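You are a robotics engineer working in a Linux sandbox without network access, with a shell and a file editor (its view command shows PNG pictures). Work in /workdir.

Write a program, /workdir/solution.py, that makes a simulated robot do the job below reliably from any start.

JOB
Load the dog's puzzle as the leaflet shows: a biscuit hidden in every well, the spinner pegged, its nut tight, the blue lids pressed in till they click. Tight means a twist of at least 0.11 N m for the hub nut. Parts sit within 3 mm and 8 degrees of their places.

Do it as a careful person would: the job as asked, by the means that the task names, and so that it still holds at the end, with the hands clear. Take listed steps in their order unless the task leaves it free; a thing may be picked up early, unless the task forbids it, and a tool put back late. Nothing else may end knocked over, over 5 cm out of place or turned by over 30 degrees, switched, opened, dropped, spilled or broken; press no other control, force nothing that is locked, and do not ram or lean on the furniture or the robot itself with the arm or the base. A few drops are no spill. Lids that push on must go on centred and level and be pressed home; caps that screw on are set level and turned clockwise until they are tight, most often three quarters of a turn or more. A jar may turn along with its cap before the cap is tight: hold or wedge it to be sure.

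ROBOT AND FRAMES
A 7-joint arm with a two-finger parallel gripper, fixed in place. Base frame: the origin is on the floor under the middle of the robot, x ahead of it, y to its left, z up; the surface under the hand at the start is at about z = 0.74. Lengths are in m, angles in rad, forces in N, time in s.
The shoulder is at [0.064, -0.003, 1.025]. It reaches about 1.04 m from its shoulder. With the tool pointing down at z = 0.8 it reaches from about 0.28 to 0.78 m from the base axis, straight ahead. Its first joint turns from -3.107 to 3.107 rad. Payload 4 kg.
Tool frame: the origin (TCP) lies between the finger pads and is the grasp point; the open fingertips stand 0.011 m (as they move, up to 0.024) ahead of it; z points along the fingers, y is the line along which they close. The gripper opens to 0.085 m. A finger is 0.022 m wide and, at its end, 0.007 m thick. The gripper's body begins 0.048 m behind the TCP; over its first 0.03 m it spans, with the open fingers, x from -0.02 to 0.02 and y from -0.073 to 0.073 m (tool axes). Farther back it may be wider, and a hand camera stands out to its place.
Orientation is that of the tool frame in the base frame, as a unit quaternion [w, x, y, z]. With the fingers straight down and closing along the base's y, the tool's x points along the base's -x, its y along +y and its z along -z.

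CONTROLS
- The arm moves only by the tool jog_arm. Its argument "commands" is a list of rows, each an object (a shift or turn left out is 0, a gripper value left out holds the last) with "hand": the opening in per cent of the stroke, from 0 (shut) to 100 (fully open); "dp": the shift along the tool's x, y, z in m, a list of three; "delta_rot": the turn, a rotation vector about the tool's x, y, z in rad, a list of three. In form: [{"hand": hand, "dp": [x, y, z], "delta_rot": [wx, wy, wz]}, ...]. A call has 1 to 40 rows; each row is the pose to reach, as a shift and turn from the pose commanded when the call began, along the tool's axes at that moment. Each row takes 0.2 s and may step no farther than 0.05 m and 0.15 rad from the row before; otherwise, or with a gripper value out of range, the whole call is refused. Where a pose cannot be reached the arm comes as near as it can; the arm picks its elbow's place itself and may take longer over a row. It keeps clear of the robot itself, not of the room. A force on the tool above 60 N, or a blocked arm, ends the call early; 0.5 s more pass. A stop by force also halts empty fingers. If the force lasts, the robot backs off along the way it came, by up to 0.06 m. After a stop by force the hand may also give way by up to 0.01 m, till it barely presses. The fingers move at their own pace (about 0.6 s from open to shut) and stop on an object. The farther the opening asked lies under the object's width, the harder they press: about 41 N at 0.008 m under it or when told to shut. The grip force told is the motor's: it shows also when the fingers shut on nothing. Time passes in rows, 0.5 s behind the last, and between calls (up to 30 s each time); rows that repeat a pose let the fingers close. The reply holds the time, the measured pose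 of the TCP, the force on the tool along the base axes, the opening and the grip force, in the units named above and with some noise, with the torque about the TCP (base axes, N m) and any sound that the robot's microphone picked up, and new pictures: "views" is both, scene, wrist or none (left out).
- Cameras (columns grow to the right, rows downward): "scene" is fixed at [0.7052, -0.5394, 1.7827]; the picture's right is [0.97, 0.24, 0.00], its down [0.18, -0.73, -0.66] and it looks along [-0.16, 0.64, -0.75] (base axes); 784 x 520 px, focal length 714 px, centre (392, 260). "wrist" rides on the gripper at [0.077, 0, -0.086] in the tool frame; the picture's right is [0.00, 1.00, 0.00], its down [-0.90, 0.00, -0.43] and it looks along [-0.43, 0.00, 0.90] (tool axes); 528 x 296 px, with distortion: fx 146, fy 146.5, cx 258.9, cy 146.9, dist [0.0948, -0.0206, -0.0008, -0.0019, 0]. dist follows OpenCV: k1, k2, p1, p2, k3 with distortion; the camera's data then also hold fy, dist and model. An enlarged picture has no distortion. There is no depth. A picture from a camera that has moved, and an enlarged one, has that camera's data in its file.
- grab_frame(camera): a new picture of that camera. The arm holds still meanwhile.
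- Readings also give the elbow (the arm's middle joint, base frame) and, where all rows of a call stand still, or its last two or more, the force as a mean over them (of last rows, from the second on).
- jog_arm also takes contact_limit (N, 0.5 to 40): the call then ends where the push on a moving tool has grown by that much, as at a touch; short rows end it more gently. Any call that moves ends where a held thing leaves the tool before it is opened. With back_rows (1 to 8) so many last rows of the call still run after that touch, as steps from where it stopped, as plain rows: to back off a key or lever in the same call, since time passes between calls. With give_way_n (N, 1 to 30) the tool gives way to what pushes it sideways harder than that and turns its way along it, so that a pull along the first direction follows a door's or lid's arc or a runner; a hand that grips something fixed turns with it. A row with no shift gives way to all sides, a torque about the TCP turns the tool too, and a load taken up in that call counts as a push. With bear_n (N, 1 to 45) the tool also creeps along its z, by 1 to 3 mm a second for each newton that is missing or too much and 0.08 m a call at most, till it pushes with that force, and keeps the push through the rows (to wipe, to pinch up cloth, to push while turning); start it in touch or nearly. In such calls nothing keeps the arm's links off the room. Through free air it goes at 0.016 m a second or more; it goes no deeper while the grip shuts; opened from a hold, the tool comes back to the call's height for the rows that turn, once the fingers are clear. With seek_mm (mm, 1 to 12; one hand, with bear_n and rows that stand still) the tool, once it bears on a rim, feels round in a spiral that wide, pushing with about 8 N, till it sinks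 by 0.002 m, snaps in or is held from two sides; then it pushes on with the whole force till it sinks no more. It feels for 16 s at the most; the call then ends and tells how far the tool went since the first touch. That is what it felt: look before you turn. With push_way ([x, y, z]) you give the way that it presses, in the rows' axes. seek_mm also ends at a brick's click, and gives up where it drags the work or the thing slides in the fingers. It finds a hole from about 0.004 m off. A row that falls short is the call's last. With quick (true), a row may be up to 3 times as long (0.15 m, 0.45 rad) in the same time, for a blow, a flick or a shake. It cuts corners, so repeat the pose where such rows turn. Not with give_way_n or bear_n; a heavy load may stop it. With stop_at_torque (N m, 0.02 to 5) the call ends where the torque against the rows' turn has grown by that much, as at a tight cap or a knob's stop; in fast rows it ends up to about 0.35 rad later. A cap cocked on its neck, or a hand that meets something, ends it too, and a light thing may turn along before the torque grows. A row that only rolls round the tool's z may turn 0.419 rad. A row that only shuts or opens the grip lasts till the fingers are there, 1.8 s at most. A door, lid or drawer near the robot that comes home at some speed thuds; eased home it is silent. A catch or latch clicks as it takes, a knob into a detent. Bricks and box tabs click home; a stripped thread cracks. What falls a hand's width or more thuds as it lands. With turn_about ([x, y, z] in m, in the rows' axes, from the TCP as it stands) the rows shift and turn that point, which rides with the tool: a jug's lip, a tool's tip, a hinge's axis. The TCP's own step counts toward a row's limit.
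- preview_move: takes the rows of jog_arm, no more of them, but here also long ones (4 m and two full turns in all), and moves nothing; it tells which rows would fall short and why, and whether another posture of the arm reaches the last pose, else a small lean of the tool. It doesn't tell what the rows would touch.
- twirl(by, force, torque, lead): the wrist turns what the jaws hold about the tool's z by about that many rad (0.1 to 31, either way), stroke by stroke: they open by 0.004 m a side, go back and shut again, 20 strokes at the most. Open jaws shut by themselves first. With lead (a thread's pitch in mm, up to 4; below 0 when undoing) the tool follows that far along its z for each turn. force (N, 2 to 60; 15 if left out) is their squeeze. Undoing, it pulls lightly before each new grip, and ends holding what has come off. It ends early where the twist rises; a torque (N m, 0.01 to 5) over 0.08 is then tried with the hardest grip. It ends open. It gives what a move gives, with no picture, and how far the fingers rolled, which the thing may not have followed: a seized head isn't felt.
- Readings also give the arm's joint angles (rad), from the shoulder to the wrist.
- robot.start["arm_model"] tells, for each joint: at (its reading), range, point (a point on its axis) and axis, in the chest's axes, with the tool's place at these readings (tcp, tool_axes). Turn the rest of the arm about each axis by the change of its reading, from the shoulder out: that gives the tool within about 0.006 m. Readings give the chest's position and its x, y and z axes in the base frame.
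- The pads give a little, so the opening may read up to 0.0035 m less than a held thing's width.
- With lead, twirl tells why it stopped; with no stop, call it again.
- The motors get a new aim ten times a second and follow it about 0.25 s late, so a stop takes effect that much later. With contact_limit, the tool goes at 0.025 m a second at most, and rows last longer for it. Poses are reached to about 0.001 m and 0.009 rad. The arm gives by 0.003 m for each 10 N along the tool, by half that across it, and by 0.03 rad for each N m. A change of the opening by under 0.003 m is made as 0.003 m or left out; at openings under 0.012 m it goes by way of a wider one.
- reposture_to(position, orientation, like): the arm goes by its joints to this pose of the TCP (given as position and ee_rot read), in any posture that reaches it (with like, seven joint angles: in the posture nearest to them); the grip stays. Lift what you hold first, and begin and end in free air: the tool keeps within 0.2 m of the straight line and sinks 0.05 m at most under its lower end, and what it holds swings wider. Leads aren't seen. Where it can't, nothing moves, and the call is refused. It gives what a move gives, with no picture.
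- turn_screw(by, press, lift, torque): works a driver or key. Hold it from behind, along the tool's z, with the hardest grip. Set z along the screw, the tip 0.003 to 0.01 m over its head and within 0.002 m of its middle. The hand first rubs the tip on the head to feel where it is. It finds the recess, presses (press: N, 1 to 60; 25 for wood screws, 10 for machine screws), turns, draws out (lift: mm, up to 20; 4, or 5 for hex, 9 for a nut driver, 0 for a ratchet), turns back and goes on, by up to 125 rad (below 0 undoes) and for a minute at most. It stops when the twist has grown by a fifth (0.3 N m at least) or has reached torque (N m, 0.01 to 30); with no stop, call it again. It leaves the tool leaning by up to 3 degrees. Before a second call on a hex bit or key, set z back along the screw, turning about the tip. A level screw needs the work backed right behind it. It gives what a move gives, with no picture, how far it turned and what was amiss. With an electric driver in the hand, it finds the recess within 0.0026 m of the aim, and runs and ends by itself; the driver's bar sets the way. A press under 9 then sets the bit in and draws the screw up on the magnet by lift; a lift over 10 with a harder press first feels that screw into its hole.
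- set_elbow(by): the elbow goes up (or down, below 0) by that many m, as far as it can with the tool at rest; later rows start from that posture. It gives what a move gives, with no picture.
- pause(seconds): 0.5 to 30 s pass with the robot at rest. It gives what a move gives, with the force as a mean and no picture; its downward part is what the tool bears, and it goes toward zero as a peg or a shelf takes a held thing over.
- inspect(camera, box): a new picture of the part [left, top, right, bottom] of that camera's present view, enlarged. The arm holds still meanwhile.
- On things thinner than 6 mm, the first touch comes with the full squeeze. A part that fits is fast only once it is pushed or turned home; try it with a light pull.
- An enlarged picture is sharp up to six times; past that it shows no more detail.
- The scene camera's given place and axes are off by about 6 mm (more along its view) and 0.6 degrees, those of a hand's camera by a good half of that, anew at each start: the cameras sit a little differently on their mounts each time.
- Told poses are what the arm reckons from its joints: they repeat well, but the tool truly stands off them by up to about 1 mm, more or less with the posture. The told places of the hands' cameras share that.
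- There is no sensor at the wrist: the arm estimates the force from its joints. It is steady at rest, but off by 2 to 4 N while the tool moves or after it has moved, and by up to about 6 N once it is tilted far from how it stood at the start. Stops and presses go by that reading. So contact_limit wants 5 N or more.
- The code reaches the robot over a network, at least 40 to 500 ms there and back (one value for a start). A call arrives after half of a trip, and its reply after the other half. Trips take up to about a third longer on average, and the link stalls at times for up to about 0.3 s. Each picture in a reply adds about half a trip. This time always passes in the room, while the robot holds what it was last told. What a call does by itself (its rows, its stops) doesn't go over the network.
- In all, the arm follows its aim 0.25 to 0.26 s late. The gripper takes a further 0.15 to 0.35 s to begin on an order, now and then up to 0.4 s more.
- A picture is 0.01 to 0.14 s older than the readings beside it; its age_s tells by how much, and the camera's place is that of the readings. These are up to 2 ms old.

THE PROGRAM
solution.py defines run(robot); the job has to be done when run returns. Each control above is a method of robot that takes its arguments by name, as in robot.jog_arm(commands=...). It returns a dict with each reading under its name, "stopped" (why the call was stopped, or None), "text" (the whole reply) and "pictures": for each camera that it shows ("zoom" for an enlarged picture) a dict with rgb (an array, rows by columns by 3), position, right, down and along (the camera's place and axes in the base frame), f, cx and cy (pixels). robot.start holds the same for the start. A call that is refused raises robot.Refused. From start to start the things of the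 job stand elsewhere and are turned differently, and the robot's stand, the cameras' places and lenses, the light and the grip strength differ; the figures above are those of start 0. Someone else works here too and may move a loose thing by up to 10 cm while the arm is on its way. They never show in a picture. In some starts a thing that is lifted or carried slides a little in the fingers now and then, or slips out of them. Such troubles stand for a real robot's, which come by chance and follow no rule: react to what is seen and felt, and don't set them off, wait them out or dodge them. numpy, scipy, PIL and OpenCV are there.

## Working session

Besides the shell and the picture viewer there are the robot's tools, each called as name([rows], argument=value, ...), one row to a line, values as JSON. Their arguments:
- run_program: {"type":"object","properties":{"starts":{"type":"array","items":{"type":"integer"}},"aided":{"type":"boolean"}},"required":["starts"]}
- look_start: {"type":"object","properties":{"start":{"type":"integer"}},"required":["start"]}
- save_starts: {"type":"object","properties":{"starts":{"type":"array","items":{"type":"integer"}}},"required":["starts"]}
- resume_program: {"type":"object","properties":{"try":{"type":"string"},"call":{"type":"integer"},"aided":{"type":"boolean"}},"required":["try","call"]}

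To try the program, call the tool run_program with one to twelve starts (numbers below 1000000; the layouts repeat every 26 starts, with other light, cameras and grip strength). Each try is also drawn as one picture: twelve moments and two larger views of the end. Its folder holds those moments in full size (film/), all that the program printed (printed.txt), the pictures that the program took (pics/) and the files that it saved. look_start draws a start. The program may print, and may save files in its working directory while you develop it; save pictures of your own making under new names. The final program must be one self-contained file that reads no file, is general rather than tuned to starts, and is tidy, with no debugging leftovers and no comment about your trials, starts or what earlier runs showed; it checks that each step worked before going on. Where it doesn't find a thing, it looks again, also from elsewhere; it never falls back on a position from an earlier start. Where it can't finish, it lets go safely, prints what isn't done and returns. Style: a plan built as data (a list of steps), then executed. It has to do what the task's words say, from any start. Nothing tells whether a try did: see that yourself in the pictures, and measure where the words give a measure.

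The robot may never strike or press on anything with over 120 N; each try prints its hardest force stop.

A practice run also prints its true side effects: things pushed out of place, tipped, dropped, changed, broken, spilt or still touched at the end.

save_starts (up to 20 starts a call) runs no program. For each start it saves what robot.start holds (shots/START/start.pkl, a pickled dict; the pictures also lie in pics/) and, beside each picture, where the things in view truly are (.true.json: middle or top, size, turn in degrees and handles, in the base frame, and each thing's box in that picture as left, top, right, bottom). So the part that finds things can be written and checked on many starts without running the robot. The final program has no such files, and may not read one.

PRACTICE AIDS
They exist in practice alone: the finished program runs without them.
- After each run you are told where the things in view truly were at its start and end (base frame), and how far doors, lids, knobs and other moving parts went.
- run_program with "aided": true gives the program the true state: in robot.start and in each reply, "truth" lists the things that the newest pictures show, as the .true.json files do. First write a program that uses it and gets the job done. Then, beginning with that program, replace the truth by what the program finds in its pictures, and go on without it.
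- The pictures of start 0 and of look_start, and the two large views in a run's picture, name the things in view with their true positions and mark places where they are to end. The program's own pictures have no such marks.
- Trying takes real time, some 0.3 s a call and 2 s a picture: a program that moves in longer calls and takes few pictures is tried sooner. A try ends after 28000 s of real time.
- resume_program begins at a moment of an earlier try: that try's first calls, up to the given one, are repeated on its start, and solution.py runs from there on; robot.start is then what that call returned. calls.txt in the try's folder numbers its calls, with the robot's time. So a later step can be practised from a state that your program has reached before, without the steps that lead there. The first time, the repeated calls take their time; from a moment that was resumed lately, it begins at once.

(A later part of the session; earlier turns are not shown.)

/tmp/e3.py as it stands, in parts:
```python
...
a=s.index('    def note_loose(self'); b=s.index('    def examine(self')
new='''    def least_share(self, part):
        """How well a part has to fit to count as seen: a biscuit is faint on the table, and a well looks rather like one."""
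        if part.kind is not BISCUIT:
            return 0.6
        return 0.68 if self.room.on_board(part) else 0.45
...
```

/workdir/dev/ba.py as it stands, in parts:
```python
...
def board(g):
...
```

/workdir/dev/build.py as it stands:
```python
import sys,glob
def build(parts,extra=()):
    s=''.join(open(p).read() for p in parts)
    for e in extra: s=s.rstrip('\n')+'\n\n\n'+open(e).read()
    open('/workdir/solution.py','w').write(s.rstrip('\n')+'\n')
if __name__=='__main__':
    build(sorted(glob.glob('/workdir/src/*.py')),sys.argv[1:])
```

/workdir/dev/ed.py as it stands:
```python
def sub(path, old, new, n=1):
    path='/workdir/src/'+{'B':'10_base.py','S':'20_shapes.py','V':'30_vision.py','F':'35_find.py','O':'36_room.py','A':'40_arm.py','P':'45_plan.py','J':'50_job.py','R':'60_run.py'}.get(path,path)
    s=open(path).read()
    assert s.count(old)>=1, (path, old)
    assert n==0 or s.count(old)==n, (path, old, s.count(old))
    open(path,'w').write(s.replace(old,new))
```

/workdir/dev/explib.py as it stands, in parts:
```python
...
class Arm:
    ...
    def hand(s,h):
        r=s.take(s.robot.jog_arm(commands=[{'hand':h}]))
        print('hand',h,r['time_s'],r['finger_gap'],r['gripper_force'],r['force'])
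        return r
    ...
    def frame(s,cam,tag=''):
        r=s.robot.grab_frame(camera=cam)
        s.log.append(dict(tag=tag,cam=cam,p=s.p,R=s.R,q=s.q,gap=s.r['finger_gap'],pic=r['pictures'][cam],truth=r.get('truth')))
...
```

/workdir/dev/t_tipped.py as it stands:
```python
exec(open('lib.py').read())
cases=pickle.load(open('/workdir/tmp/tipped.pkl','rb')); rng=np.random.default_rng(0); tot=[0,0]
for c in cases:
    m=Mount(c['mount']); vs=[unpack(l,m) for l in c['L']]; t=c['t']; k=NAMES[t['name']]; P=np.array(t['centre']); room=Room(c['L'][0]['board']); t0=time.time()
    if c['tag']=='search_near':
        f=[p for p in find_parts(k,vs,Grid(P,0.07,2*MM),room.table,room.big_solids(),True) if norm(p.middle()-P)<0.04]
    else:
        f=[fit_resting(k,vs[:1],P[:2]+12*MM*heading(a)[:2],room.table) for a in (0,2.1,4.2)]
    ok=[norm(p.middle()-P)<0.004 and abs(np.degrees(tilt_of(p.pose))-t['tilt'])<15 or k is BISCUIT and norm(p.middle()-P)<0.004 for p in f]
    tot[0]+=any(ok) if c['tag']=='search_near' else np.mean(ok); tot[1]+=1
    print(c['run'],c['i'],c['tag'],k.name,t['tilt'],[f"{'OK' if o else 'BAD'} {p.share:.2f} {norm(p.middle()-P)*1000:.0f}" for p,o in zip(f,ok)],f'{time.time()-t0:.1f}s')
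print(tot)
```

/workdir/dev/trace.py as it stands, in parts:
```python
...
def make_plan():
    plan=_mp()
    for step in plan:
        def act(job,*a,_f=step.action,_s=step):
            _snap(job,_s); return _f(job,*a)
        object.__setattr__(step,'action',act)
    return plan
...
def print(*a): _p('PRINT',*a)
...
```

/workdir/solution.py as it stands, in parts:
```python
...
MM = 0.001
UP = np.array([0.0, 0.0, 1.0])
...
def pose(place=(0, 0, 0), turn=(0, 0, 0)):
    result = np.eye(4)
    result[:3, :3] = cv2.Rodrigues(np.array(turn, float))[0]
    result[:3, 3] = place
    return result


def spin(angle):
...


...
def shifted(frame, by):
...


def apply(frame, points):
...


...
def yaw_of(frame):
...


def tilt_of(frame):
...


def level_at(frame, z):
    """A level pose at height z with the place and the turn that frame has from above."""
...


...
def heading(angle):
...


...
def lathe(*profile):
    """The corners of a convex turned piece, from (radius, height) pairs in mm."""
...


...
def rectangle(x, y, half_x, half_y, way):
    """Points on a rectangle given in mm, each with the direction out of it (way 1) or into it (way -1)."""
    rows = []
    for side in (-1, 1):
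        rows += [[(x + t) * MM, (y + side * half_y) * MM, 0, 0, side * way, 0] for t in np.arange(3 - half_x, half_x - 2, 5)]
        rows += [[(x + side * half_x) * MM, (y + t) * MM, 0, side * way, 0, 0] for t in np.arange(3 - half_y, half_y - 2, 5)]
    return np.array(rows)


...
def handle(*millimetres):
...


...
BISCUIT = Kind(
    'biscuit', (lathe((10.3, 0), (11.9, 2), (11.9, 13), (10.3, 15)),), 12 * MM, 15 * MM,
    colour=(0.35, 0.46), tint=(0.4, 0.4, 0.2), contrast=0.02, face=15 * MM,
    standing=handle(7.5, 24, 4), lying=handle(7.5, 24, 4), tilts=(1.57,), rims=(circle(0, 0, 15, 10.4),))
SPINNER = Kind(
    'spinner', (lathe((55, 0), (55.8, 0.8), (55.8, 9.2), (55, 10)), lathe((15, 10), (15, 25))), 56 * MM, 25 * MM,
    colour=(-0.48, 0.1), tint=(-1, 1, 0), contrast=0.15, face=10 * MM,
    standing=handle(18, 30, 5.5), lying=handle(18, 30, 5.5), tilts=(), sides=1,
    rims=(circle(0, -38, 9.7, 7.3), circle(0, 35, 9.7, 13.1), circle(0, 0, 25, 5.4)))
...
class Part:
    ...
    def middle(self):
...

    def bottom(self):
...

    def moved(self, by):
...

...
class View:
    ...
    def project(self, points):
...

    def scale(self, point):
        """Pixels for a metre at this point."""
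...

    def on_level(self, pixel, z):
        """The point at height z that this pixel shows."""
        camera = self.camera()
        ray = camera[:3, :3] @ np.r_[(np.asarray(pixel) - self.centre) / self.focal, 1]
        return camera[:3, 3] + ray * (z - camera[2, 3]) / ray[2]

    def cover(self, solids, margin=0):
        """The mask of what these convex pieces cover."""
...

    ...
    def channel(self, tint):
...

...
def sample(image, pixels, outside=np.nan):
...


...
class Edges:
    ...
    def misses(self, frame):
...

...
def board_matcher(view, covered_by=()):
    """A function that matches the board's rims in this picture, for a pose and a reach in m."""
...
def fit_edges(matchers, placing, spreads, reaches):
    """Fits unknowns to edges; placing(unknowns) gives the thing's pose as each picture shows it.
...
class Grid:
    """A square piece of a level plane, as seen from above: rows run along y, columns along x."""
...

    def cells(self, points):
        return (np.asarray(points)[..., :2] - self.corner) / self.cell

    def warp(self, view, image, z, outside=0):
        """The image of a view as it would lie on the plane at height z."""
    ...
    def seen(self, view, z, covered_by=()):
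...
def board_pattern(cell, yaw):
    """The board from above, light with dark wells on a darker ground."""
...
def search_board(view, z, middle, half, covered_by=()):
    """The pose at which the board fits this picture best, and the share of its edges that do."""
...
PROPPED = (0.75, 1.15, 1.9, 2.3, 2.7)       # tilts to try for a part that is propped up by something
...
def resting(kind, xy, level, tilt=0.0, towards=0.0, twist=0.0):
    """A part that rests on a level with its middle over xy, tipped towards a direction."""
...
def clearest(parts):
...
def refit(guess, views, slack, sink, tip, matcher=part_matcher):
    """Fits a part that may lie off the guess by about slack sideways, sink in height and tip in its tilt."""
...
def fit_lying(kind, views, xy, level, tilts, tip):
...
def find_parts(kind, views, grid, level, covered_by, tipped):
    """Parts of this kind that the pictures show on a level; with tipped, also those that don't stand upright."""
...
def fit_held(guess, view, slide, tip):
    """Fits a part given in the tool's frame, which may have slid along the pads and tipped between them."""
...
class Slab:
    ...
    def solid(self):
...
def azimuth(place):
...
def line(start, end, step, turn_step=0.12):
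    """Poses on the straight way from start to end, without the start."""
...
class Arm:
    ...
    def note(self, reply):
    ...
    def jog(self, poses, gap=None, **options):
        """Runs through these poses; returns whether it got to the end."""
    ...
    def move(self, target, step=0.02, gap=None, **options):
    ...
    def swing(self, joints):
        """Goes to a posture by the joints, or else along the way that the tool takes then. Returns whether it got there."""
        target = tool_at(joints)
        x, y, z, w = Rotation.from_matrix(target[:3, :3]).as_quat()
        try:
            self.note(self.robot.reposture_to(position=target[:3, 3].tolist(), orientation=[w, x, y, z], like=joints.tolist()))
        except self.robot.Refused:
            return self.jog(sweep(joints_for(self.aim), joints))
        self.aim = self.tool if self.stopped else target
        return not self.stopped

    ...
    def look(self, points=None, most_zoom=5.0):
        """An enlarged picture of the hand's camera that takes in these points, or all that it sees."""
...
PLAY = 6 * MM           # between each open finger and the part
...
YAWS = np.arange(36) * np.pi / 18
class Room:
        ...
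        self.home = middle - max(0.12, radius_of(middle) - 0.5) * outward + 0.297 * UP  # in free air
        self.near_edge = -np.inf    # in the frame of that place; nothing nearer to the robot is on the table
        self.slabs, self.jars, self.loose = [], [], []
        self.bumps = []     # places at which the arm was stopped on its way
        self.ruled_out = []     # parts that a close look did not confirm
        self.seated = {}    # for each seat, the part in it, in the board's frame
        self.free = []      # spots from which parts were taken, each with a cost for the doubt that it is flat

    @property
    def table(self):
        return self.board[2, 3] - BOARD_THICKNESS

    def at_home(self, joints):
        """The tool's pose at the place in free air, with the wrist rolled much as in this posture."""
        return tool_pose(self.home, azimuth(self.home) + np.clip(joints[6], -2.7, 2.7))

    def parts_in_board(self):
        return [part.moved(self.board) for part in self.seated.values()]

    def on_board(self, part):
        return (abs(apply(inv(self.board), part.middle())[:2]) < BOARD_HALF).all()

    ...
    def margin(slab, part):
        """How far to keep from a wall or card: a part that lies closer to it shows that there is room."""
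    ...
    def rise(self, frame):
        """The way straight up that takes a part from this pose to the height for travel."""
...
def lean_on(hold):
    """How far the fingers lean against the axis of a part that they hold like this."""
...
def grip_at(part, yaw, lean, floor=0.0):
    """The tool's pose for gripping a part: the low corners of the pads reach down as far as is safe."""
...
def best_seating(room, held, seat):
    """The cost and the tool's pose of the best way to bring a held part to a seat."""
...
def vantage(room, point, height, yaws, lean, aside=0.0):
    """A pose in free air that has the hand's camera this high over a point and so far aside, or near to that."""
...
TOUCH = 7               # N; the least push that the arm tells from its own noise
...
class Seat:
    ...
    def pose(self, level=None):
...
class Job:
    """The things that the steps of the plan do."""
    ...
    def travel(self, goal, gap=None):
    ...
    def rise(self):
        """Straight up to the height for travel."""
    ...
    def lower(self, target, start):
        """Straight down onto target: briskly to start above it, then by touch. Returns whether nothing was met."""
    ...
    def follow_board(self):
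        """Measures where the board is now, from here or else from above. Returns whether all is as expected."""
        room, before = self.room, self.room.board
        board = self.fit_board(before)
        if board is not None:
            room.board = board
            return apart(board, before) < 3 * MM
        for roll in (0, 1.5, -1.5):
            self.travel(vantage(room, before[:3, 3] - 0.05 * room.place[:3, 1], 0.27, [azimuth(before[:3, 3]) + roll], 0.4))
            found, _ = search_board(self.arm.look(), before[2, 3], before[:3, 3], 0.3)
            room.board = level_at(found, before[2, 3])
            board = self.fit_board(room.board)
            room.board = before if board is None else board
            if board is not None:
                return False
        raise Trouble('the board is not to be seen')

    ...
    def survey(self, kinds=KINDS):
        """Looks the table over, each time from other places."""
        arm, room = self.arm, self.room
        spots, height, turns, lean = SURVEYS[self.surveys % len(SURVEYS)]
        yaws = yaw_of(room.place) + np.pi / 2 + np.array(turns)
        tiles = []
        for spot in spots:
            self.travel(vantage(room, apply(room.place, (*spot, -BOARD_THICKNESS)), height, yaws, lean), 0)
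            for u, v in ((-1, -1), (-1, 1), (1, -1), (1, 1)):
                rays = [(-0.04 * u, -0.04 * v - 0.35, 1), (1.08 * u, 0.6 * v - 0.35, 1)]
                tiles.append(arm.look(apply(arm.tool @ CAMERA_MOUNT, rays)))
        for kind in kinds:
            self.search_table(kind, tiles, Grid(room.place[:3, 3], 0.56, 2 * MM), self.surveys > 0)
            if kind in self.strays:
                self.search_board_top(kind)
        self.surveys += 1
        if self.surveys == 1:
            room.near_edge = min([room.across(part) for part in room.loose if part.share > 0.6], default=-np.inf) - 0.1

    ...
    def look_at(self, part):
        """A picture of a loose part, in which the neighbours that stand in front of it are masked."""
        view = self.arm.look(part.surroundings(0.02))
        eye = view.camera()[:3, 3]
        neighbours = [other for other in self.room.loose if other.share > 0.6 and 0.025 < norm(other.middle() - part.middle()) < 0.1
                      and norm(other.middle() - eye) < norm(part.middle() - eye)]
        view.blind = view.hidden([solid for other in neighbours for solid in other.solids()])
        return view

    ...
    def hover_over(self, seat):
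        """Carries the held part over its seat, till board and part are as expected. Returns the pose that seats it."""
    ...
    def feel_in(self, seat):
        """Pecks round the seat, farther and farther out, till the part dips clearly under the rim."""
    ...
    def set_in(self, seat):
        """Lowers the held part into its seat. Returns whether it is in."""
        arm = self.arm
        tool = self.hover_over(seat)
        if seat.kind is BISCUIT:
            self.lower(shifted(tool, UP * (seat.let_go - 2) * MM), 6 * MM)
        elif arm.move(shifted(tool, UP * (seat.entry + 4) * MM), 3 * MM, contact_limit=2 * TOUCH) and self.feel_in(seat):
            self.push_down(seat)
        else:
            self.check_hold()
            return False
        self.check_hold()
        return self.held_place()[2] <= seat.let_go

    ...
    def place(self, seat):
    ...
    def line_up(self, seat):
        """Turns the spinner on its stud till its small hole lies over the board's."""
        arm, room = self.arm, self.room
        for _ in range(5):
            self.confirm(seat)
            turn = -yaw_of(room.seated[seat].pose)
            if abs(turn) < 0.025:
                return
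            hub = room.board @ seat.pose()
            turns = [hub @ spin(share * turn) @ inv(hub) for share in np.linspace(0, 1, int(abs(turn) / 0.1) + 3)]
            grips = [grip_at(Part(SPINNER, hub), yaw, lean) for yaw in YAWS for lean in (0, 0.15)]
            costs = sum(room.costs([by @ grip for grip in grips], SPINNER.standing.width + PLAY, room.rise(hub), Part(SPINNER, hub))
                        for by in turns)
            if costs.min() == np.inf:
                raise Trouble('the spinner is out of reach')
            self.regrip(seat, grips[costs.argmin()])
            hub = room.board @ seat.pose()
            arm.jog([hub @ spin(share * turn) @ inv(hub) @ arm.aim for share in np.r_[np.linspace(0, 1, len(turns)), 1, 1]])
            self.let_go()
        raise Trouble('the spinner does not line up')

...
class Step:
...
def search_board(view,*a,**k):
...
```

```bash
cd /workdir && python dev/build.py && python - <<'EOF'
import ast,re,collections
s=open('solution.py').read(); t=ast.parse(s)
names=collections.Counter()
for n in ast.walk(t):
    if isinstance(n,ast.Name) and isinstance(n.ctx,ast.Load): names[n.id]+=1
    if isinstance(n,ast.Attribute) and isinstance(n.ctx,ast.Load): names[n.attr]+=1
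defs=[]
for n in ast.walk(t):
    if isinstance(n,(ast.FunctionDef,ast.ClassDef)): defs.append(n.name)
    if isinstance(n,ast.Name) and isinstance(n.ctx,ast.Store): defs.append(n.id)
    if isinstance(n,ast.Attribute) and isinstance(n.ctx,ast.Store): defs.append(n.attr)
    if isinstance(n,(ast.Import,ast.ImportFrom)): defs+= [a.asname or a.name for a in n.names]
print('unused',sorted({d for d in defs if not names[d]}))
for f in ast.walk(t):
    if isinstance(f,ast.FunctionDef):
        loads={n.id for n in ast.walk(f) if isinstance(n,ast.Name) and isinstance(n.ctx,ast.Load)}
        stores={n.id for n in ast.walk(f) if isinstance(n,ast.Name) and isinstance(n.ctx,ast.Store)}|{a.arg for a in f.args.args}
        u=stores-loads-{'_','self'}
        if u: print(f.name,u)
L=s.split('\n')
print(len(L),'lines;',sum(len(l)>120 for l in L),'over 120')
for i,l in enumerate(L,1):
    if len(l)>120: print(i,len(l),l)
for m in re.finditer(r'\n{4,}',s): print('blank run at',s[:m.start()].count('\n')+1)
for i,l in enumerate(L,1):
    if l.startswith('# ---'): print(i,repr(L[i-3]),repr(L[i-2]),len(l),l[-30:])
EOF
```

```text
unused ['_', '__init__', '__post_init__', 'cells', 'on_level']
2016 lines; 38 over 120
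120 125         rows += [[(x + t) * MM, (y + side * half_y) * MM, 0, 0, side * way, 0] for t in np.arange(3 - half_x, half_x - 2, 5)]
121 125         rows += [[(x + side * half_x) * MM, (y + t) * MM, 0, side * way, 0, 0] for t in np.arange(3 - half_y, half_y - 2, 5)]
173 124     standing=handle(10.5, 29.5, 5.5), lying=handle(10.5, 29.5, 10), tilts=(0.68, 1.57, 2.7, np.pi), sides=6, most_lean=0.06)
389 124         return (abs(self.misses(frame)) < max(1.0, 0.35 * MM * self.view.scale(frame[:3, 3]))).sum() / max(self.visible, 30)
446 122             over = view.cover([apply(frame, solid) for solid in kind.solids if solid[:, 2].max() > rim[0, 2] + 1 * MM], 2)
491 123     """The pose as the last picture shows it, and the shares. The spreads are of a shift and a turn along axes (a pose)."""
512 123     x, shares = fit_edges([board_matcher(view) for view in views], placing, spreads, np.array([10, 7, 5, 3, 2, 1, 1]) * MM)
568 122         score = cv2.filter2D(detail.astype(np.float32), -1, board_pattern(grid.cell, yaw), borderType=cv2.BORDER_CONSTANT)
596 140     ring = (kind.radius + (2 if kind is BISCUIT else 4) * MM) / grid.cell * np.array([heading(a)[1::-1] for a in np.arange(12) * np.pi / 6])
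639 125     rings = (apply(part.pose, lathe((radius, part.kind.face / MM))), apply(level_at(part.pose, board[2, 3]), lathe((29, 0))))
709 124         over = clearest(refit(resting(kind, xy, level, np.pi, way), views, 5 * MM, 1 * MM, 0.002) for way in (0, 0.35, 0.7))
723 122             fits += [fit for fit in fit_lying(kind, views, xy, level, PROPPED, 0.2) if fit.share > max(0.65, best + 0.12)]
759 122     other = clearest(fit_held(held.moved(waist @ pose((x * MM, 0, z * MM), (0, tip, 0)) @ inv(waist)), view, 4 * MM, 0.15)
788 125         return apply(self.foot, [(x, y, z) for x, z in ((0, 0), (back, top)) for y in (-self.half_length, self.half_length)])
819 129             red, light = (cv2.warpAffine(image, turn, image.shape, flags=cv2.INTER_NEAREST, borderValue=np.nan) for image in top)
820 131             steps.append(np.minimum(np.roll(red, -2, 1) - np.roll(red, 2, 1), np.roll(light, 5, 1) - np.roll(light, -5, 1) + 0.05))
849 127         ridges = [cv2.morphologyEx(grid.warp(view, view.channel((-0.3, 0, 1)), level, None), cv2.MORPH_TOPHAT, np.ones((5, 5)))
882 131     return np.array([base, lift, 0, elbow, -np.arctan2(hand[1, 2], hand[0, 2]), tilt_of(hand), np.arctan2(hand[2, 1], hand[2, 0])])
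931 127         self.clicks += any(line.startswith('heard') and ('snap' in line or 'click' in line) for line in self.text.splitlines())
958 124         """Goes to a posture by the joints, or else along the way that the tool takes then. Returns whether it got there."""
962 127             self.note(self.robot.reposture_to(position=target[:3, 3].tolist(), orientation=[w, x, y, z], like=joints.tolist()))
1054 124         """Upright cylinders (x, y, radius, top) round the robot's base, the jars, the stud and the parts, with a margin."""
1159 121             known[alike] = 0 if seat is None else min(best_seating(room, held, seat)[0], 8 + 8 * lean_on(held.pose) ** 2)
1190 124     costs = sum(room.costs([shifted(tool, share * way + lift * UP) for tool, way in strokes], 0, room.rise(part.pose), part)
1210 122     """The stroke that pushes a biscuit over that stands on edge in a well. Only a leaning finger gets into a sunk one."""
1388 124             self.travel(vantage(room, before[:3, 3] - 0.05 * room.place[:3, 1], 0.27, [azimuth(before[:3, 3]) + roll], 0.4))
1472 124             self.travel(vantage(room, apply(room.place, (along, -0.09, 0)), 0.25, [yaw_of(room.place) + np.pi / 2], 0.4), 0)
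1477 132             parts += [part for part in find_parts(kind, views, Grid(middle, half + kind.radius + 0.01, 2 * MM), middle[2], [], True)
1532 123         """Strikes a loose part off the list. It may have been moved, so it is looked for anew if it had been seen well."""
1543 132         neighbours = [other for other in self.room.loose if other.share > 0.6 and 0.025 < norm(other.middle() - part.middle()) < 0.1
1741 121         elif arm.move(shifted(tool, UP * (seat.entry + 4) * MM), 3 * MM, contact_limit=2 * TOUCH) and self.feel_in(seat):
1790 122         found = clearest(refit(turned, views, slack * MM, 2 * MM, 0.02, matcher) for level in levels for slack in (1.5, 4)
1814 129             biscuit = clearest(refit(resting(BISCUIT, home.middle(), home.bottom(), np.pi / 2, way), views, 2 * MM, 1 * MM, 0.02)
1820 125             arm.jog(line(arm.aim, under, 1 * MM) + line(under, shifted(under, 0.8 * way), 1.5 * MM), contact_limit=2 * TOUCH)
1866 132             costs = sum(room.costs([by @ grip for grip in grips], SPINNER.standing.width + PLAY, room.rise(hub), Part(SPINNER, hub))
1872 124             arm.jog([hub @ spin(share * turn) @ inv(hub) @ arm.aim for share in np.r_[np.linspace(0, 1, len(turns)), 1, 1]])
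1949 125 MISHAPS = (Trouble, ValueError, IndexError, cv2.error)      # the others come of a fit to a picture that shows nothing of use
1974 126     covered = [Step(f'cover track well {number} with a slider', Job.place, (seat,)) for number, seat in enumerate(sliders, 1)]
27 '' '' 114 ------------------------ poses
88 '' '' 114 ----------------------- shapes
272 '' '' 114 ------- pictures and edge fits
578 '' '' 114 ---------------- finding parts
764 '' '' 114 -------------------- obstacles
857 '' '' 114 -------------------------- arm
995 '' '' 114 --------------- ways and grips
1278 '' '' 114 -------------------------- job
1946 '' '' 114 ------------------------- plan
```

```bash
cd /workdir && rm -rf /tmp/src_041 && cp -r src /tmp/src_041 && grep -n "on_level\|\.cells(" dev/trace.py dev/drops.py dev/mkres.py dev/t_tipped.py dev/t_well6.py; python - <<'EOF'
exec(open('dev/ed.py').read())
sub('V', '''    def on_level(self, pixel, z):
        """The point at height z that this pixel shows."""
        camera = self.camera()
        ray = camera[:3, :3] @ np.r_[(np.asarray(pixel) - self.centre) / self.focal, 1]
        return camera[:3, 3] + ray * (z - camera[2, 3]) / ray[2]

''', '')
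sub('V', '''    def cells(self, points):
        return (np.asarray(points)[..., :2] - self.corner) / self.cell

''', '')
sub('S', '''    rows = []
    for side in (-1, 1):
        rows += [[(x + t) * MM, (y + side * half_y) * MM, 0, 0, side * way, 0] for t in np.arange(3 - half_x, half_x - 2, 5)]
        rows += [[(x + side * half_x) * MM, (y + t) * MM, 0, side * way, 0, 0] for t in np.arange(3 - half_y, half_y - 2, 5)]
''', '''    along_x, along_y = (np.arange(3 - half, half - 2, 5) for half in (half_x, half_y))
    rows = []
    for side in (-1, 1):
        rows += [[(x + t) * MM, (y + side * half_y) * MM, 0, 0, side * way, 0] for t in along_x]
        rows += [[(x + side * half_x) * MM, (y + t) * MM, 0, side * way, 0, 0] for t in along_y]
''')
sub('S', '''tilts=(0.68, 1.57, 2.7, np.pi), sides=6, most_lean=0.06)''', '''tilts=(0.68, 1.57, 2.7, np.pi),
    sides=6, most_lean=0.06)''')
sub('V', '''        return (abs(self.misses(frame)) < max(1.0, 0.35 * MM * self.view.scale(frame[:3, 3]))).sum() / max(self.visible, 30)
''', '''        tolerance = max(1.0, 0.35 * MM * self.view.scale(frame[:3, 3]))
        return (abs(self.misses(frame)) < tolerance).sum() / max(self.visible, 30)
''')
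sub('V', '''            over = view.cover([apply(frame, solid) for solid in kind.solids if solid[:, 2].max() > rim[0, 2] + 1 * MM], 2)
''', '''            higher = [solid for solid in kind.solids if solid[:, 2].max() > rim[0, 2] + 1 * MM]
            over = view.cover([apply(frame, solid) for solid in higher], 2)
''')
sub('V', '''    """The pose as the last picture shows it, and the shares. The spreads are of a shift and a turn along axes (a pose)."""
''', '''    """The pose as the last picture shows it, and the shares. The spreads are of a shift and a turn along axes."""
''')
sub('V', '''    x, shares = fit_edges([board_matcher(view) for view in views], placing, spreads, np.array([10, 7, 5, 3, 2, 1, 1]) * MM)
''', '''    reaches = np.array([10, 7, 5, 3, 2, 1, 1]) * MM
    x, shares = fit_edges([board_matcher(view) for view in views], placing, spreads, reaches)
''')
sub('V', '''        score = cv2.filter2D(detail.astype(np.float32), -1, board_pattern(grid.cell, yaw), borderType=cv2.BORDER_CONSTANT)
''', '''        pattern = board_pattern(grid.cell, yaw)
        score = cv2.filter2D(detail.astype(np.float32), -1, pattern, borderType=cv2.BORDER_CONSTANT)
''')
sub('F', '''    ring = (kind.radius + (2 if kind is BISCUIT else 4) * MM) / grid.cell * np.array([heading(a)[1::-1] for a in np.arange(12) * np.pi / 6])
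''', '''    ways = np.array([heading(angle)[1::-1] for angle in np.arange(12) * np.pi / 6])
    ring = (kind.radius + (2 if kind is BISCUIT else 4) * MM) / grid.cell * ways
''')
sub('F', '''    rings = (apply(part.pose, lathe((radius, part.kind.face / MM))), apply(level_at(part.pose, board[2, 3]), lathe((29, 0))))
    face, wood = (sample(image, view.project(ring)) for ring in rings)
''', '''    face = sample(image, view.project(apply(part.pose, lathe((radius, part.kind.face / MM)))))
    wood = sample(image, view.project(apply(level_at(part.pose, board[2, 3]), lathe((29, 0)))))
''')
sub('F', '''        over = clearest(refit(resting(kind, xy, level, np.pi, way), views, 5 * MM, 1 * MM, 0.002) for way in (0, 0.35, 0.7))
''', '''        over = clearest(refit(resting(kind, xy, level, np.pi, way), views, 5 * MM, 1 * MM, 0.002)
                        for way in (0, 0.35, 0.7))
''')
sub('F', '''            fits += [fit for fit in fit_lying(kind, views, xy, level, PROPPED, 0.2) if fit.share > max(0.65, best + 0.12)]
''', '''            propped = fit_lying(kind, views, xy, level, PROPPED, 0.2)
            fits += [fit for fit in propped if fit.share > max(0.65, best + 0.12)]
''')
sub('F', '''    other = clearest(fit_held(held.moved(waist @ pose((x * MM, 0, z * MM), (0, tip, 0)) @ inv(waist)), view, 4 * MM, 0.15)
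                     for x, z in ((0, 0), (0, 6), (-5, 3), (5, 3)) for tip in (0, -0.3, 0.3))
''', '''    slides = [pose((x * MM, 0, z * MM), (0, tip, 0))
              for x, z in ((0, 0), (0, 6), (-5, 3), (5, 3)) for tip in (0, -0.3, 0.3)]
    other = clearest(fit_held(held.moved(waist @ slide @ inv(waist)), view, 4 * MM, 0.15) for slide in slides)
''')
sub('O', '''        return apply(self.foot, [(x, y, z) for x, z in ((0, 0), (back, top)) for y in (-self.half_length, self.half_length)])
''', '''        ends = (-self.half_length, self.half_length)
        return apply(self.foot, [(x, y, z) for x, z in ((0, 0), (back, top)) for y in ends])
''')
sub('O', '''            red, light = (cv2.warpAffine(image, turn, image.shape, flags=cv2.INTER_NEAREST, borderValue=np.nan) for image in top)
            steps.append(np.minimum(np.roll(red, -2, 1) - np.roll(red, 2, 1), np.roll(light, 5, 1) - np.roll(light, -5, 1) + 0.05))
''', '''            red, light = (cv2.warpAffine(image, turn, image.shape, flags=cv2.INTER_NEAREST, borderValue=np.nan)
                          for image in top)
            steps.append(np.minimum(np.roll(red, -2, 1) - np.roll(red, 2, 1),
                                    np.roll(light, 5, 1) - np.roll(light, -5, 1) + 0.05))
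''')
sub('O', '''        ridges = [cv2.morphologyEx(grid.warp(view, view.channel((-0.3, 0, 1)), level, None), cv2.MORPH_TOPHAT, np.ones((5, 5)))
                  .clip(0, 0.15) * grid.seen(view, level) for view in views]
''', '''        tops = [grid.warp(view, view.channel((-0.3, 0, 1)), level, None) for view in views]
        ridges = [cv2.morphologyEx(top, cv2.MORPH_TOPHAT, np.ones((5, 5))).clip(0, 0.15) * grid.seen(view, level)
                  for top, view in zip(tops, views)]
''')
sub('A', '''    return np.array([base, lift, 0, elbow, -np.arctan2(hand[1, 2], hand[0, 2]), tilt_of(hand), np.arctan2(hand[2, 1], hand[2, 0])])
''', '''    twist, roll = -np.arctan2(hand[1, 2], hand[0, 2]), np.arctan2(hand[2, 1], hand[2, 0])
    return np.array([base, lift, 0, elbow, twist, tilt_of(hand), roll])
''')
sub('A', '''        self.clicks += any(line.startswith('heard') and ('snap' in line or 'click' in line) for line in self.text.splitlines())
''', '''        sounds = [entry for entry in self.text.splitlines() if entry.startswith('heard')]
        self.clicks += any('snap' in sound or 'click' in sound for sound in sounds)
''')
sub('A', '''"""Goes to a posture by the joints, or else along the way that the tool takes then. Returns whether it got there."""''',
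 '''"""Goes to a posture by the joints, or else along the tool's way there. Returns whether it got there."""''')
sub('A', '''        x, y, z, w = Rotation.from_matrix(target[:3, :3]).as_quat()
        try:
            self.note(self.robot.reposture_to(position=target[:3, 3].tolist(), orientation=[w, x, y, z], like=joints.tolist()))
''', '''        place, (x, y, z, w) = target[:3, 3].tolist(), Rotation.from_matrix(target[:3, :3]).as_quat()
        try:
            self.note(self.robot.reposture_to(position=place, orientation=[w, x, y, z], like=joints.tolist()))
''')
sub('P', '''"""Upright cylinders (x, y, radius, top) round the robot's base, the jars, the stud and the parts, with a margin."""''',
 '''"""Upright cylinders (x, y, radius, top) wide round the robot's base, the jars, the stud and the parts."""''')
sub('P', '''            known[alike] = 0 if seat is None else min(best_seating(room, held, seat)[0], 8 + 8 * lean_on(held.pose) ** 2)
''', '''            new_grip = 8 + 8 * lean_on(held.pose) ** 2
            known[alike] = 0 if seat is None else min(best_seating(room, held, seat)[0], new_grip)
''')
sub('P', '''    costs = sum(room.costs([shifted(tool, share * way + lift * UP) for tool, way in strokes], 0, room.rise(part.pose), part)
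                for share in (0, 1))
''', '''    ends = [[shifted(tool, share * way + lift * UP) for tool, way in strokes] for share in (0, 1)]
    costs = sum(room.costs(tools, 0, room.rise(part.pose), part) for tools in ends)
''')
sub('P', '''"""The stroke that pushes a biscuit over that stands on edge in a well. Only a leaning finger gets into a sunk one."""''',
 '''"""The stroke that topples a biscuit standing on edge in a well. Only a leaning finger gets into a sunk well."""''')
sub('J', '''        for roll in (0, 1.5, -1.5):
            self.travel(vantage(room, before[:3, 3] - 0.05 * room.place[:3, 1], 0.27, [azimuth(before[:3, 3]) + roll], 0.4))
            found, _ = search_board(self.arm.look(), before[2, 3], before[:3, 3], 0.3)
            room.board = level_at(found, before[2, 3])
''', '''        middle = before[:3, 3]
        for roll in (0, 1.5, -1.5):
            self.travel(vantage(room, middle - 0.05 * room.place[:3, 1], 0.27, [azimuth(middle) + roll], 0.4))
            found, _ = search_board(self.arm.look(), middle[2], middle, 0.3)
            room.board = level_at(found, middle[2])
''')
sub('P', '''    def at_home(self, joints):''', '''    @property
    def away(self):
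        """The direction across the board, away from the robot."""
        return yaw_of(self.place) + np.pi / 2

    def at_home(self, joints):''')
sub('J', '[yaw_of(room.place) + np.pi / 2]', '[room.away]', 2)
sub('J', 'yaws = yaw_of(room.place) + np.pi / 2 + np.array(turns)', 'yaws = room.away + np.array(turns)')
sub('J', '''            parts += [part for part in find_parts(kind, views, Grid(middle, half + kind.radius + 0.01, 2 * MM), middle[2], [], True)
''', '''            grid = Grid(middle, half + kind.radius + 0.01, 2 * MM)
            parts += [part for part in find_parts(kind, views, grid, middle[2], [], True)
''')
sub('J', '''"""Strikes a loose part off the list. It may have been moved, so it is looked for anew if it had been seen well."""''',
 '''"""Strikes a loose part off the list. One that had been seen well may have moved, and is looked for anew."""''')
sub('J', '''        eye = view.camera()[:3, 3]
        neighbours = [other for other in self.room.loose if other.share > 0.6 and 0.025 < norm(other.middle() - part.middle()) < 0.1
                      and norm(other.middle() - eye) < norm(part.middle() - eye)]
''', '''        eye, middle = view.camera()[:3, 3], part.middle()
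        neighbours = [other for other in self.room.loose
                      if other.share > 0.6 and 0.025 < norm(other.middle() - middle) < 0.1
                      and norm(other.middle() - eye) < norm(middle - eye)]
''')
sub('J', '''        tool = self.hover_over(seat)
        if seat.kind is BISCUIT:
            self.lower(shifted(tool, UP * (seat.let_go - 2) * MM), 6 * MM)
        elif arm.move(shifted(tool, UP * (seat.entry + 4) * MM), 3 * MM, contact_limit=2 * TOUCH) and self.feel_in(seat):
''', '''        tool = self.hover_over(seat)
        over_rim = shifted(tool, UP * (seat.entry + 4) * MM)
        if seat.kind is BISCUIT:
            self.lower(shifted(tool, UP * (seat.let_go - 2) * MM), 6 * MM)
        elif arm.move(over_rim, 3 * MM, contact_limit=2 * TOUCH) and self.feel_in(seat):
''')
sub('J', '''        found = clearest(refit(turned, views, slack * MM, 2 * MM, 0.02, matcher) for level in levels for slack in (1.5, 4)
''', '''        found = clearest(refit(turned, views, slack * MM, 2 * MM, 0.02, matcher)
                         for level in levels for slack in (1.5, 4)
''')
sub('J', '''            biscuit = clearest(refit(resting(BISCUIT, home.middle(), home.bottom(), np.pi / 2, way), views, 2 * MM, 1 * MM, 0.02)
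                               for way in YAWS[:18:2])
''', '''            guesses = [resting(BISCUIT, home.middle(), home.bottom(), np.pi / 2, way) for way in YAWS[:18:2]]
            biscuit = clearest(refit(guess, views, 2 * MM, 1 * MM, 0.02) for guess in guesses)
''')
sub('J', '''            arm.jog(line(arm.aim, under, 1 * MM) + line(under, shifted(under, 0.8 * way), 1.5 * MM), contact_limit=2 * TOUCH)
''', '''            stroke = line(arm.aim, under, 1 * MM) + line(under, shifted(under, 0.8 * way), 1.5 * MM)
            arm.jog(stroke, contact_limit=2 * TOUCH)
''')
sub('J', '''            turns = [hub @ spin(share * turn) @ inv(hub) for share in np.linspace(0, 1, int(abs(turn) / 0.1) + 3)]
            grips = [grip_at(Part(SPINNER, hub), yaw, lean) for yaw in YAWS for lean in (0, 0.15)]
            costs = sum(room.costs([by @ grip for grip in grips], SPINNER.standing.width + PLAY, room.rise(hub), Part(SPINNER, hub))
                        for by in turns)
''', '''            spinner, angles = Part(SPINNER, hub), turn * np.linspace(0, 1, int(abs(turn) / 0.1) + 3)
            grips = [grip_at(spinner, yaw, lean) for yaw in YAWS for lean in (0, 0.15)]
            turned = [[hub @ spin(angle) @ inv(hub) @ grip for grip in grips] for angle in angles]
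            costs = sum(room.costs(tools, spinner.handle.width + PLAY, room.rise(hub), spinner) for tools in turned)
''')
sub('J', '''            arm.jog([hub @ spin(share * turn) @ inv(hub) @ arm.aim for share in np.r_[np.linspace(0, 1, len(turns)), 1, 1]])
''', '''            arm.jog([hub @ spin(angle) @ inv(hub) @ arm.aim for angle in np.r_[angles, turn, turn]])
''')
sub('R', '''MISHAPS = (Trouble, ValueError, IndexError, cv2.error)      # the others come of a fit to a picture that shows nothing of use
''', '''MISHAPS = (Trouble, ValueError, IndexError, cv2.error)      # the last three: a fit to a picture with nothing of use
''')
sub('R', '''    covered = [Step(f'cover track well {number} with a slider', Job.place, (seat,)) for number, seat in enumerate(sliders, 1)]
''', '''    covered = [Step(f'cover track well {number} with a slider', Job.place, (seat,))
               for number, seat in enumerate(sliders, 1)]
''')
EOF
python dev/build.py && awk 'length>120{print FILENAME": "FNR": "length}' solution.py; wc solution.py; python -c "import solution; print([s.what for s in solution.make_plan()])"; diff <(cat /tmp/src_041/*) <(cat src/*.py) | wc -l; rm -rf __pycache__; time (cd dev && python t_tipped.py | tail -3)
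```

```text
 2035 12392 98424 solution.py
['find the board', 'measure the board and what stands round it', 'look the table over', 'put a biscuit into spinner well 1', 'put a biscuit into spinner well 2', 'put the spinner on its stud', 'line the spinner up', 'peg the spinner', 'screw the nut on tight', 'put a biscuit into track well 1', 'put a biscuit into track well 2', 'cover track well 1 with a slider', 'cover track well 2 with a slider', 'put a biscuit into lid well 1', 'put a biscuit into lid well 2', 'put a biscuit into lid well 3', 'press blue lid 1 in', 'press blue lid 2 in', 'press blue lid 3 in', 'check again: peg the spinner', 'check again: cover track well 1 with a slider', 'check again: cover track well 2 with a slider', 'take the hand away']
228
028_start11 2 search_near peg 82 ['OK 0.92 2', 'OK 0.75 2'] 1.2s
028_start11 13 search_near peg 82 ['OK 0.80 1', 'OK 0.80 1'] 1.8s
[np.float64(31.0), 33]
real	0m39.785s
user	0m39.519s
sys	0m0.071s
```

```bash
cd /workdir && md5sum solution.py && cp solution.py /tmp/solution_042.py && diff <(cat /tmp/src_041/*) solution.py | grep '^>' | head -130
```

```text
fdc908887e26becf29b7cbfbc4ad8b47  solution.py
>     along_x, along_y = (np.arange(3 - half, half - 2, 5) for half in (half_x, half_y))
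>         rows += [[(x + t) * MM, (y + side * half_y) * MM, 0, 0, side * way, 0] for t in along_x]
>         rows += [[(x + side * half_x) * MM, (y + t) * MM, 0, side * way, 0, 0] for t in along_y]
>     standing=handle(10.5, 29.5, 5.5), lying=handle(10.5, 29.5, 10), tilts=(0.68, 1.57, 2.7, np.pi),
>     sides=6, most_lean=0.06)
>         tolerance = max(1.0, 0.35 * MM * self.view.scale(frame[:3, 3]))
>         return (abs(self.misses(frame)) < tolerance).sum() / max(self.visible, 30)
>             higher = [solid for solid in kind.solids if solid[:, 2].max() > rim[0, 2] + 1 * MM]
>             over = view.cover([apply(frame, solid) for solid in higher], 2)
>     """The pose as the last picture shows it, and the shares. The spreads are of a shift and a turn along axes."""
>     reaches = np.array([10, 7, 5, 3, 2, 1, 1]) * MM
>     x, shares = fit_edges([board_matcher(view) for view in views], placing, spreads, reaches)
>         pattern = board_pattern(grid.cell, yaw)
>         score = cv2.filter2D(detail.astype(np.float32), -1, pattern, borderType=cv2.BORDER_CONSTANT)
>     ways = np.array([heading(angle)[1::-1] for angle in np.arange(12) * np.pi / 6])
>     ring = (kind.radius + (2 if kind is BISCUIT else 4) * MM) / grid.cell * ways
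>     face = sample(image, view.project(apply(part.pose, lathe((radius, part.kind.face / MM)))))
>     wood = sample(image, view.project(apply(level_at(part.pose, board[2, 3]), lathe((29, 0)))))
>         over = clearest(refit(resting(kind, xy, level, np.pi, way), views, 5 * MM, 1 * MM, 0.002)
>                         for way in (0, 0.35, 0.7))
>             propped = fit_lying(kind, views, xy, level, PROPPED, 0.2)
>             fits += [fit for fit in propped if fit.share > max(0.65, best + 0.12)]
>     slides = [pose((x * MM, 0, z * MM), (0, tip, 0))
>               for x, z in ((0, 0), (0, 6), (-5, 3), (5, 3)) for tip in (0, -0.3, 0.3)]
>     other = clearest(fit_held(held.moved(waist @ slide @ inv(waist)), view, 4 * MM, 0.15) for slide in slides)
>         ends = (-self.half_length, self.half_length)
>         return apply(self.foot, [(x, y, z) for x, z in ((0, 0), (back, top)) for y in ends])
>             red, light = (cv2.warpAffine(image, turn, image.shape, flags=cv2.INTER_NEAREST, borderValue=np.nan)
>                           for image in top)
>             steps.append(np.minimum(np.roll(red, -2, 1) - np.roll(red, 2, 1),
>                                     np.roll(light, 5, 1) - np.roll(light, -5, 1) + 0.05))
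>         tops = [grid.warp(view, view.channel((-0.3, 0, 1)), level, None) for view in views]
>         ridges = [cv2.morphologyEx(top, cv2.MORPH_TOPHAT, np.ones((5, 5))).clip(0, 0.15) * grid.seen(view, level)
>                   for top, view in zip(tops, views)]
>     twist, roll = -np.arctan2(hand[1, 2], hand[0, 2]), np.arctan2(hand[2, 1], hand[2, 0])
>     return np.array([base, lift, 0, elbow, twist, tilt_of(hand), roll])
>         sounds = [entry for entry in self.text.splitlines() if entry.startswith('heard')]
>         self.clicks += any('snap' in sound or 'click' in sound for sound in sounds)
>         """Goes to a posture by the joints, or else along the tool's way there. Returns whether it got there."""
>         place, (x, y, z, w) = target[:3, 3].tolist(), Rotation.from_matrix(target[:3, :3]).as_quat()
>             self.note(self.robot.reposture_to(position=place, orientation=[w, x, y, z], like=joints.tolist()))
>     @property
>     def away(self):
>         """The direction across the board, away from the robot."""
>         return yaw_of(self.place) + np.pi / 2
> 
>         """Upright cylinders (x, y, radius, top) wide round the robot's base, the jars, the stud and the parts."""
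>             new_grip = 8 + 8 * lean_on(held.pose) ** 2
>             known[alike] = 0 if seat is None else min(best_seating(room, held, seat)[0], new_grip)
>     ends = [[shifted(tool, share * way + lift * UP) for tool, way in strokes] for share in (0, 1)]
>     costs = sum(room.costs(tools, 0, room.rise(part.pose), part) for tools in ends)
>     """The stroke that topples a biscuit standing on edge in a well. Only a leaning finger gets into a sunk well."""
>         middle = before[:3, 3]
>             self.travel(vantage(room, middle - 0.05 * room.place[:3, 1], 0.27, [azimuth(middle) + roll], 0.4))
>             found, _ = search_board(self.arm.look(), middle[2], middle, 0.3)
>             room.board = level_at(found, middle[2])
>             self.travel(vantage(room, apply(room.place, (*spot, 0)), 0.39, [room.away], 0.45), 0)
>             self.travel(vantage(room, apply(room.place, (along, -0.09, 0)), 0.25, [room.away], 0.4), 0)
>             grid = Grid(middle, half + kind.radius + 0.01, 2 * MM)
>             parts += [part for part in find_parts(kind, views, grid, middle[2], [], True)
>         yaws = room.away + np.array(turns)
>         """Strikes a loose part off the list. One that had been seen well may have moved, and is looked for anew."""
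>         eye, middle = view.camera()[:3, 3], part.middle()
>         neighbours = [other for other in self.room.loose
>                       if other.share > 0.6 and 0.025 < norm(other.middle() - middle) < 0.1
>                       and norm(other.middle() - eye) < norm(middle - eye)]
>         over_rim = shifted(tool, UP * (seat.entry + 4) * MM)
>         elif arm.move(over_rim, 3 * MM, contact_limit=2 * TOUCH) and self.feel_in(seat):
>         found = clearest(refit(turned, views, slack * MM, 2 * MM, 0.02, matcher)
>                          for level in levels for slack in (1.5, 4)
>             guesses = [resting(BISCUIT, home.middle(), home.bottom(), np.pi / 2, way) for way in YAWS[:18:2]]
>             biscuit = clearest(refit(guess, views, 2 * MM, 1 * MM, 0.02) for guess in guesses)
>             stroke = line(arm.aim, under, 1 * MM) + line(under, shifted(under, 0.8 * way), 1.5 * MM)
>             arm.jog(stroke, contact_limit=2 * TOUCH)
>             spinner, angles = Part(SPINNER, hub), turn * np.linspace(0, 1, int(abs(turn) / 0.1) + 3)
>             grips = [grip_at(spinner, yaw, lean) for yaw in YAWS for lean in (0, 0.15)]
>             turned = [[hub @ spin(angle) @ inv(hub) @ grip for grip in grips] for angle in angles]
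>             costs = sum(room.costs(tools, spinner.handle.width + PLAY, room.rise(hub), spinner) for tools in turned)
>             arm.jog([hub @ spin(angle) @ inv(hub) @ arm.aim for angle in np.r_[angles, turn, turn]])
> MISHAPS = (Trouble, ValueError, IndexError, cv2.error)      # the last three: a fit to a picture with nothing of use
>     covered = [Step(f'cover track well {number} with a slider', Job.place, (seat,))
>                for number, seat in enumerate(sliders, 1)]
```

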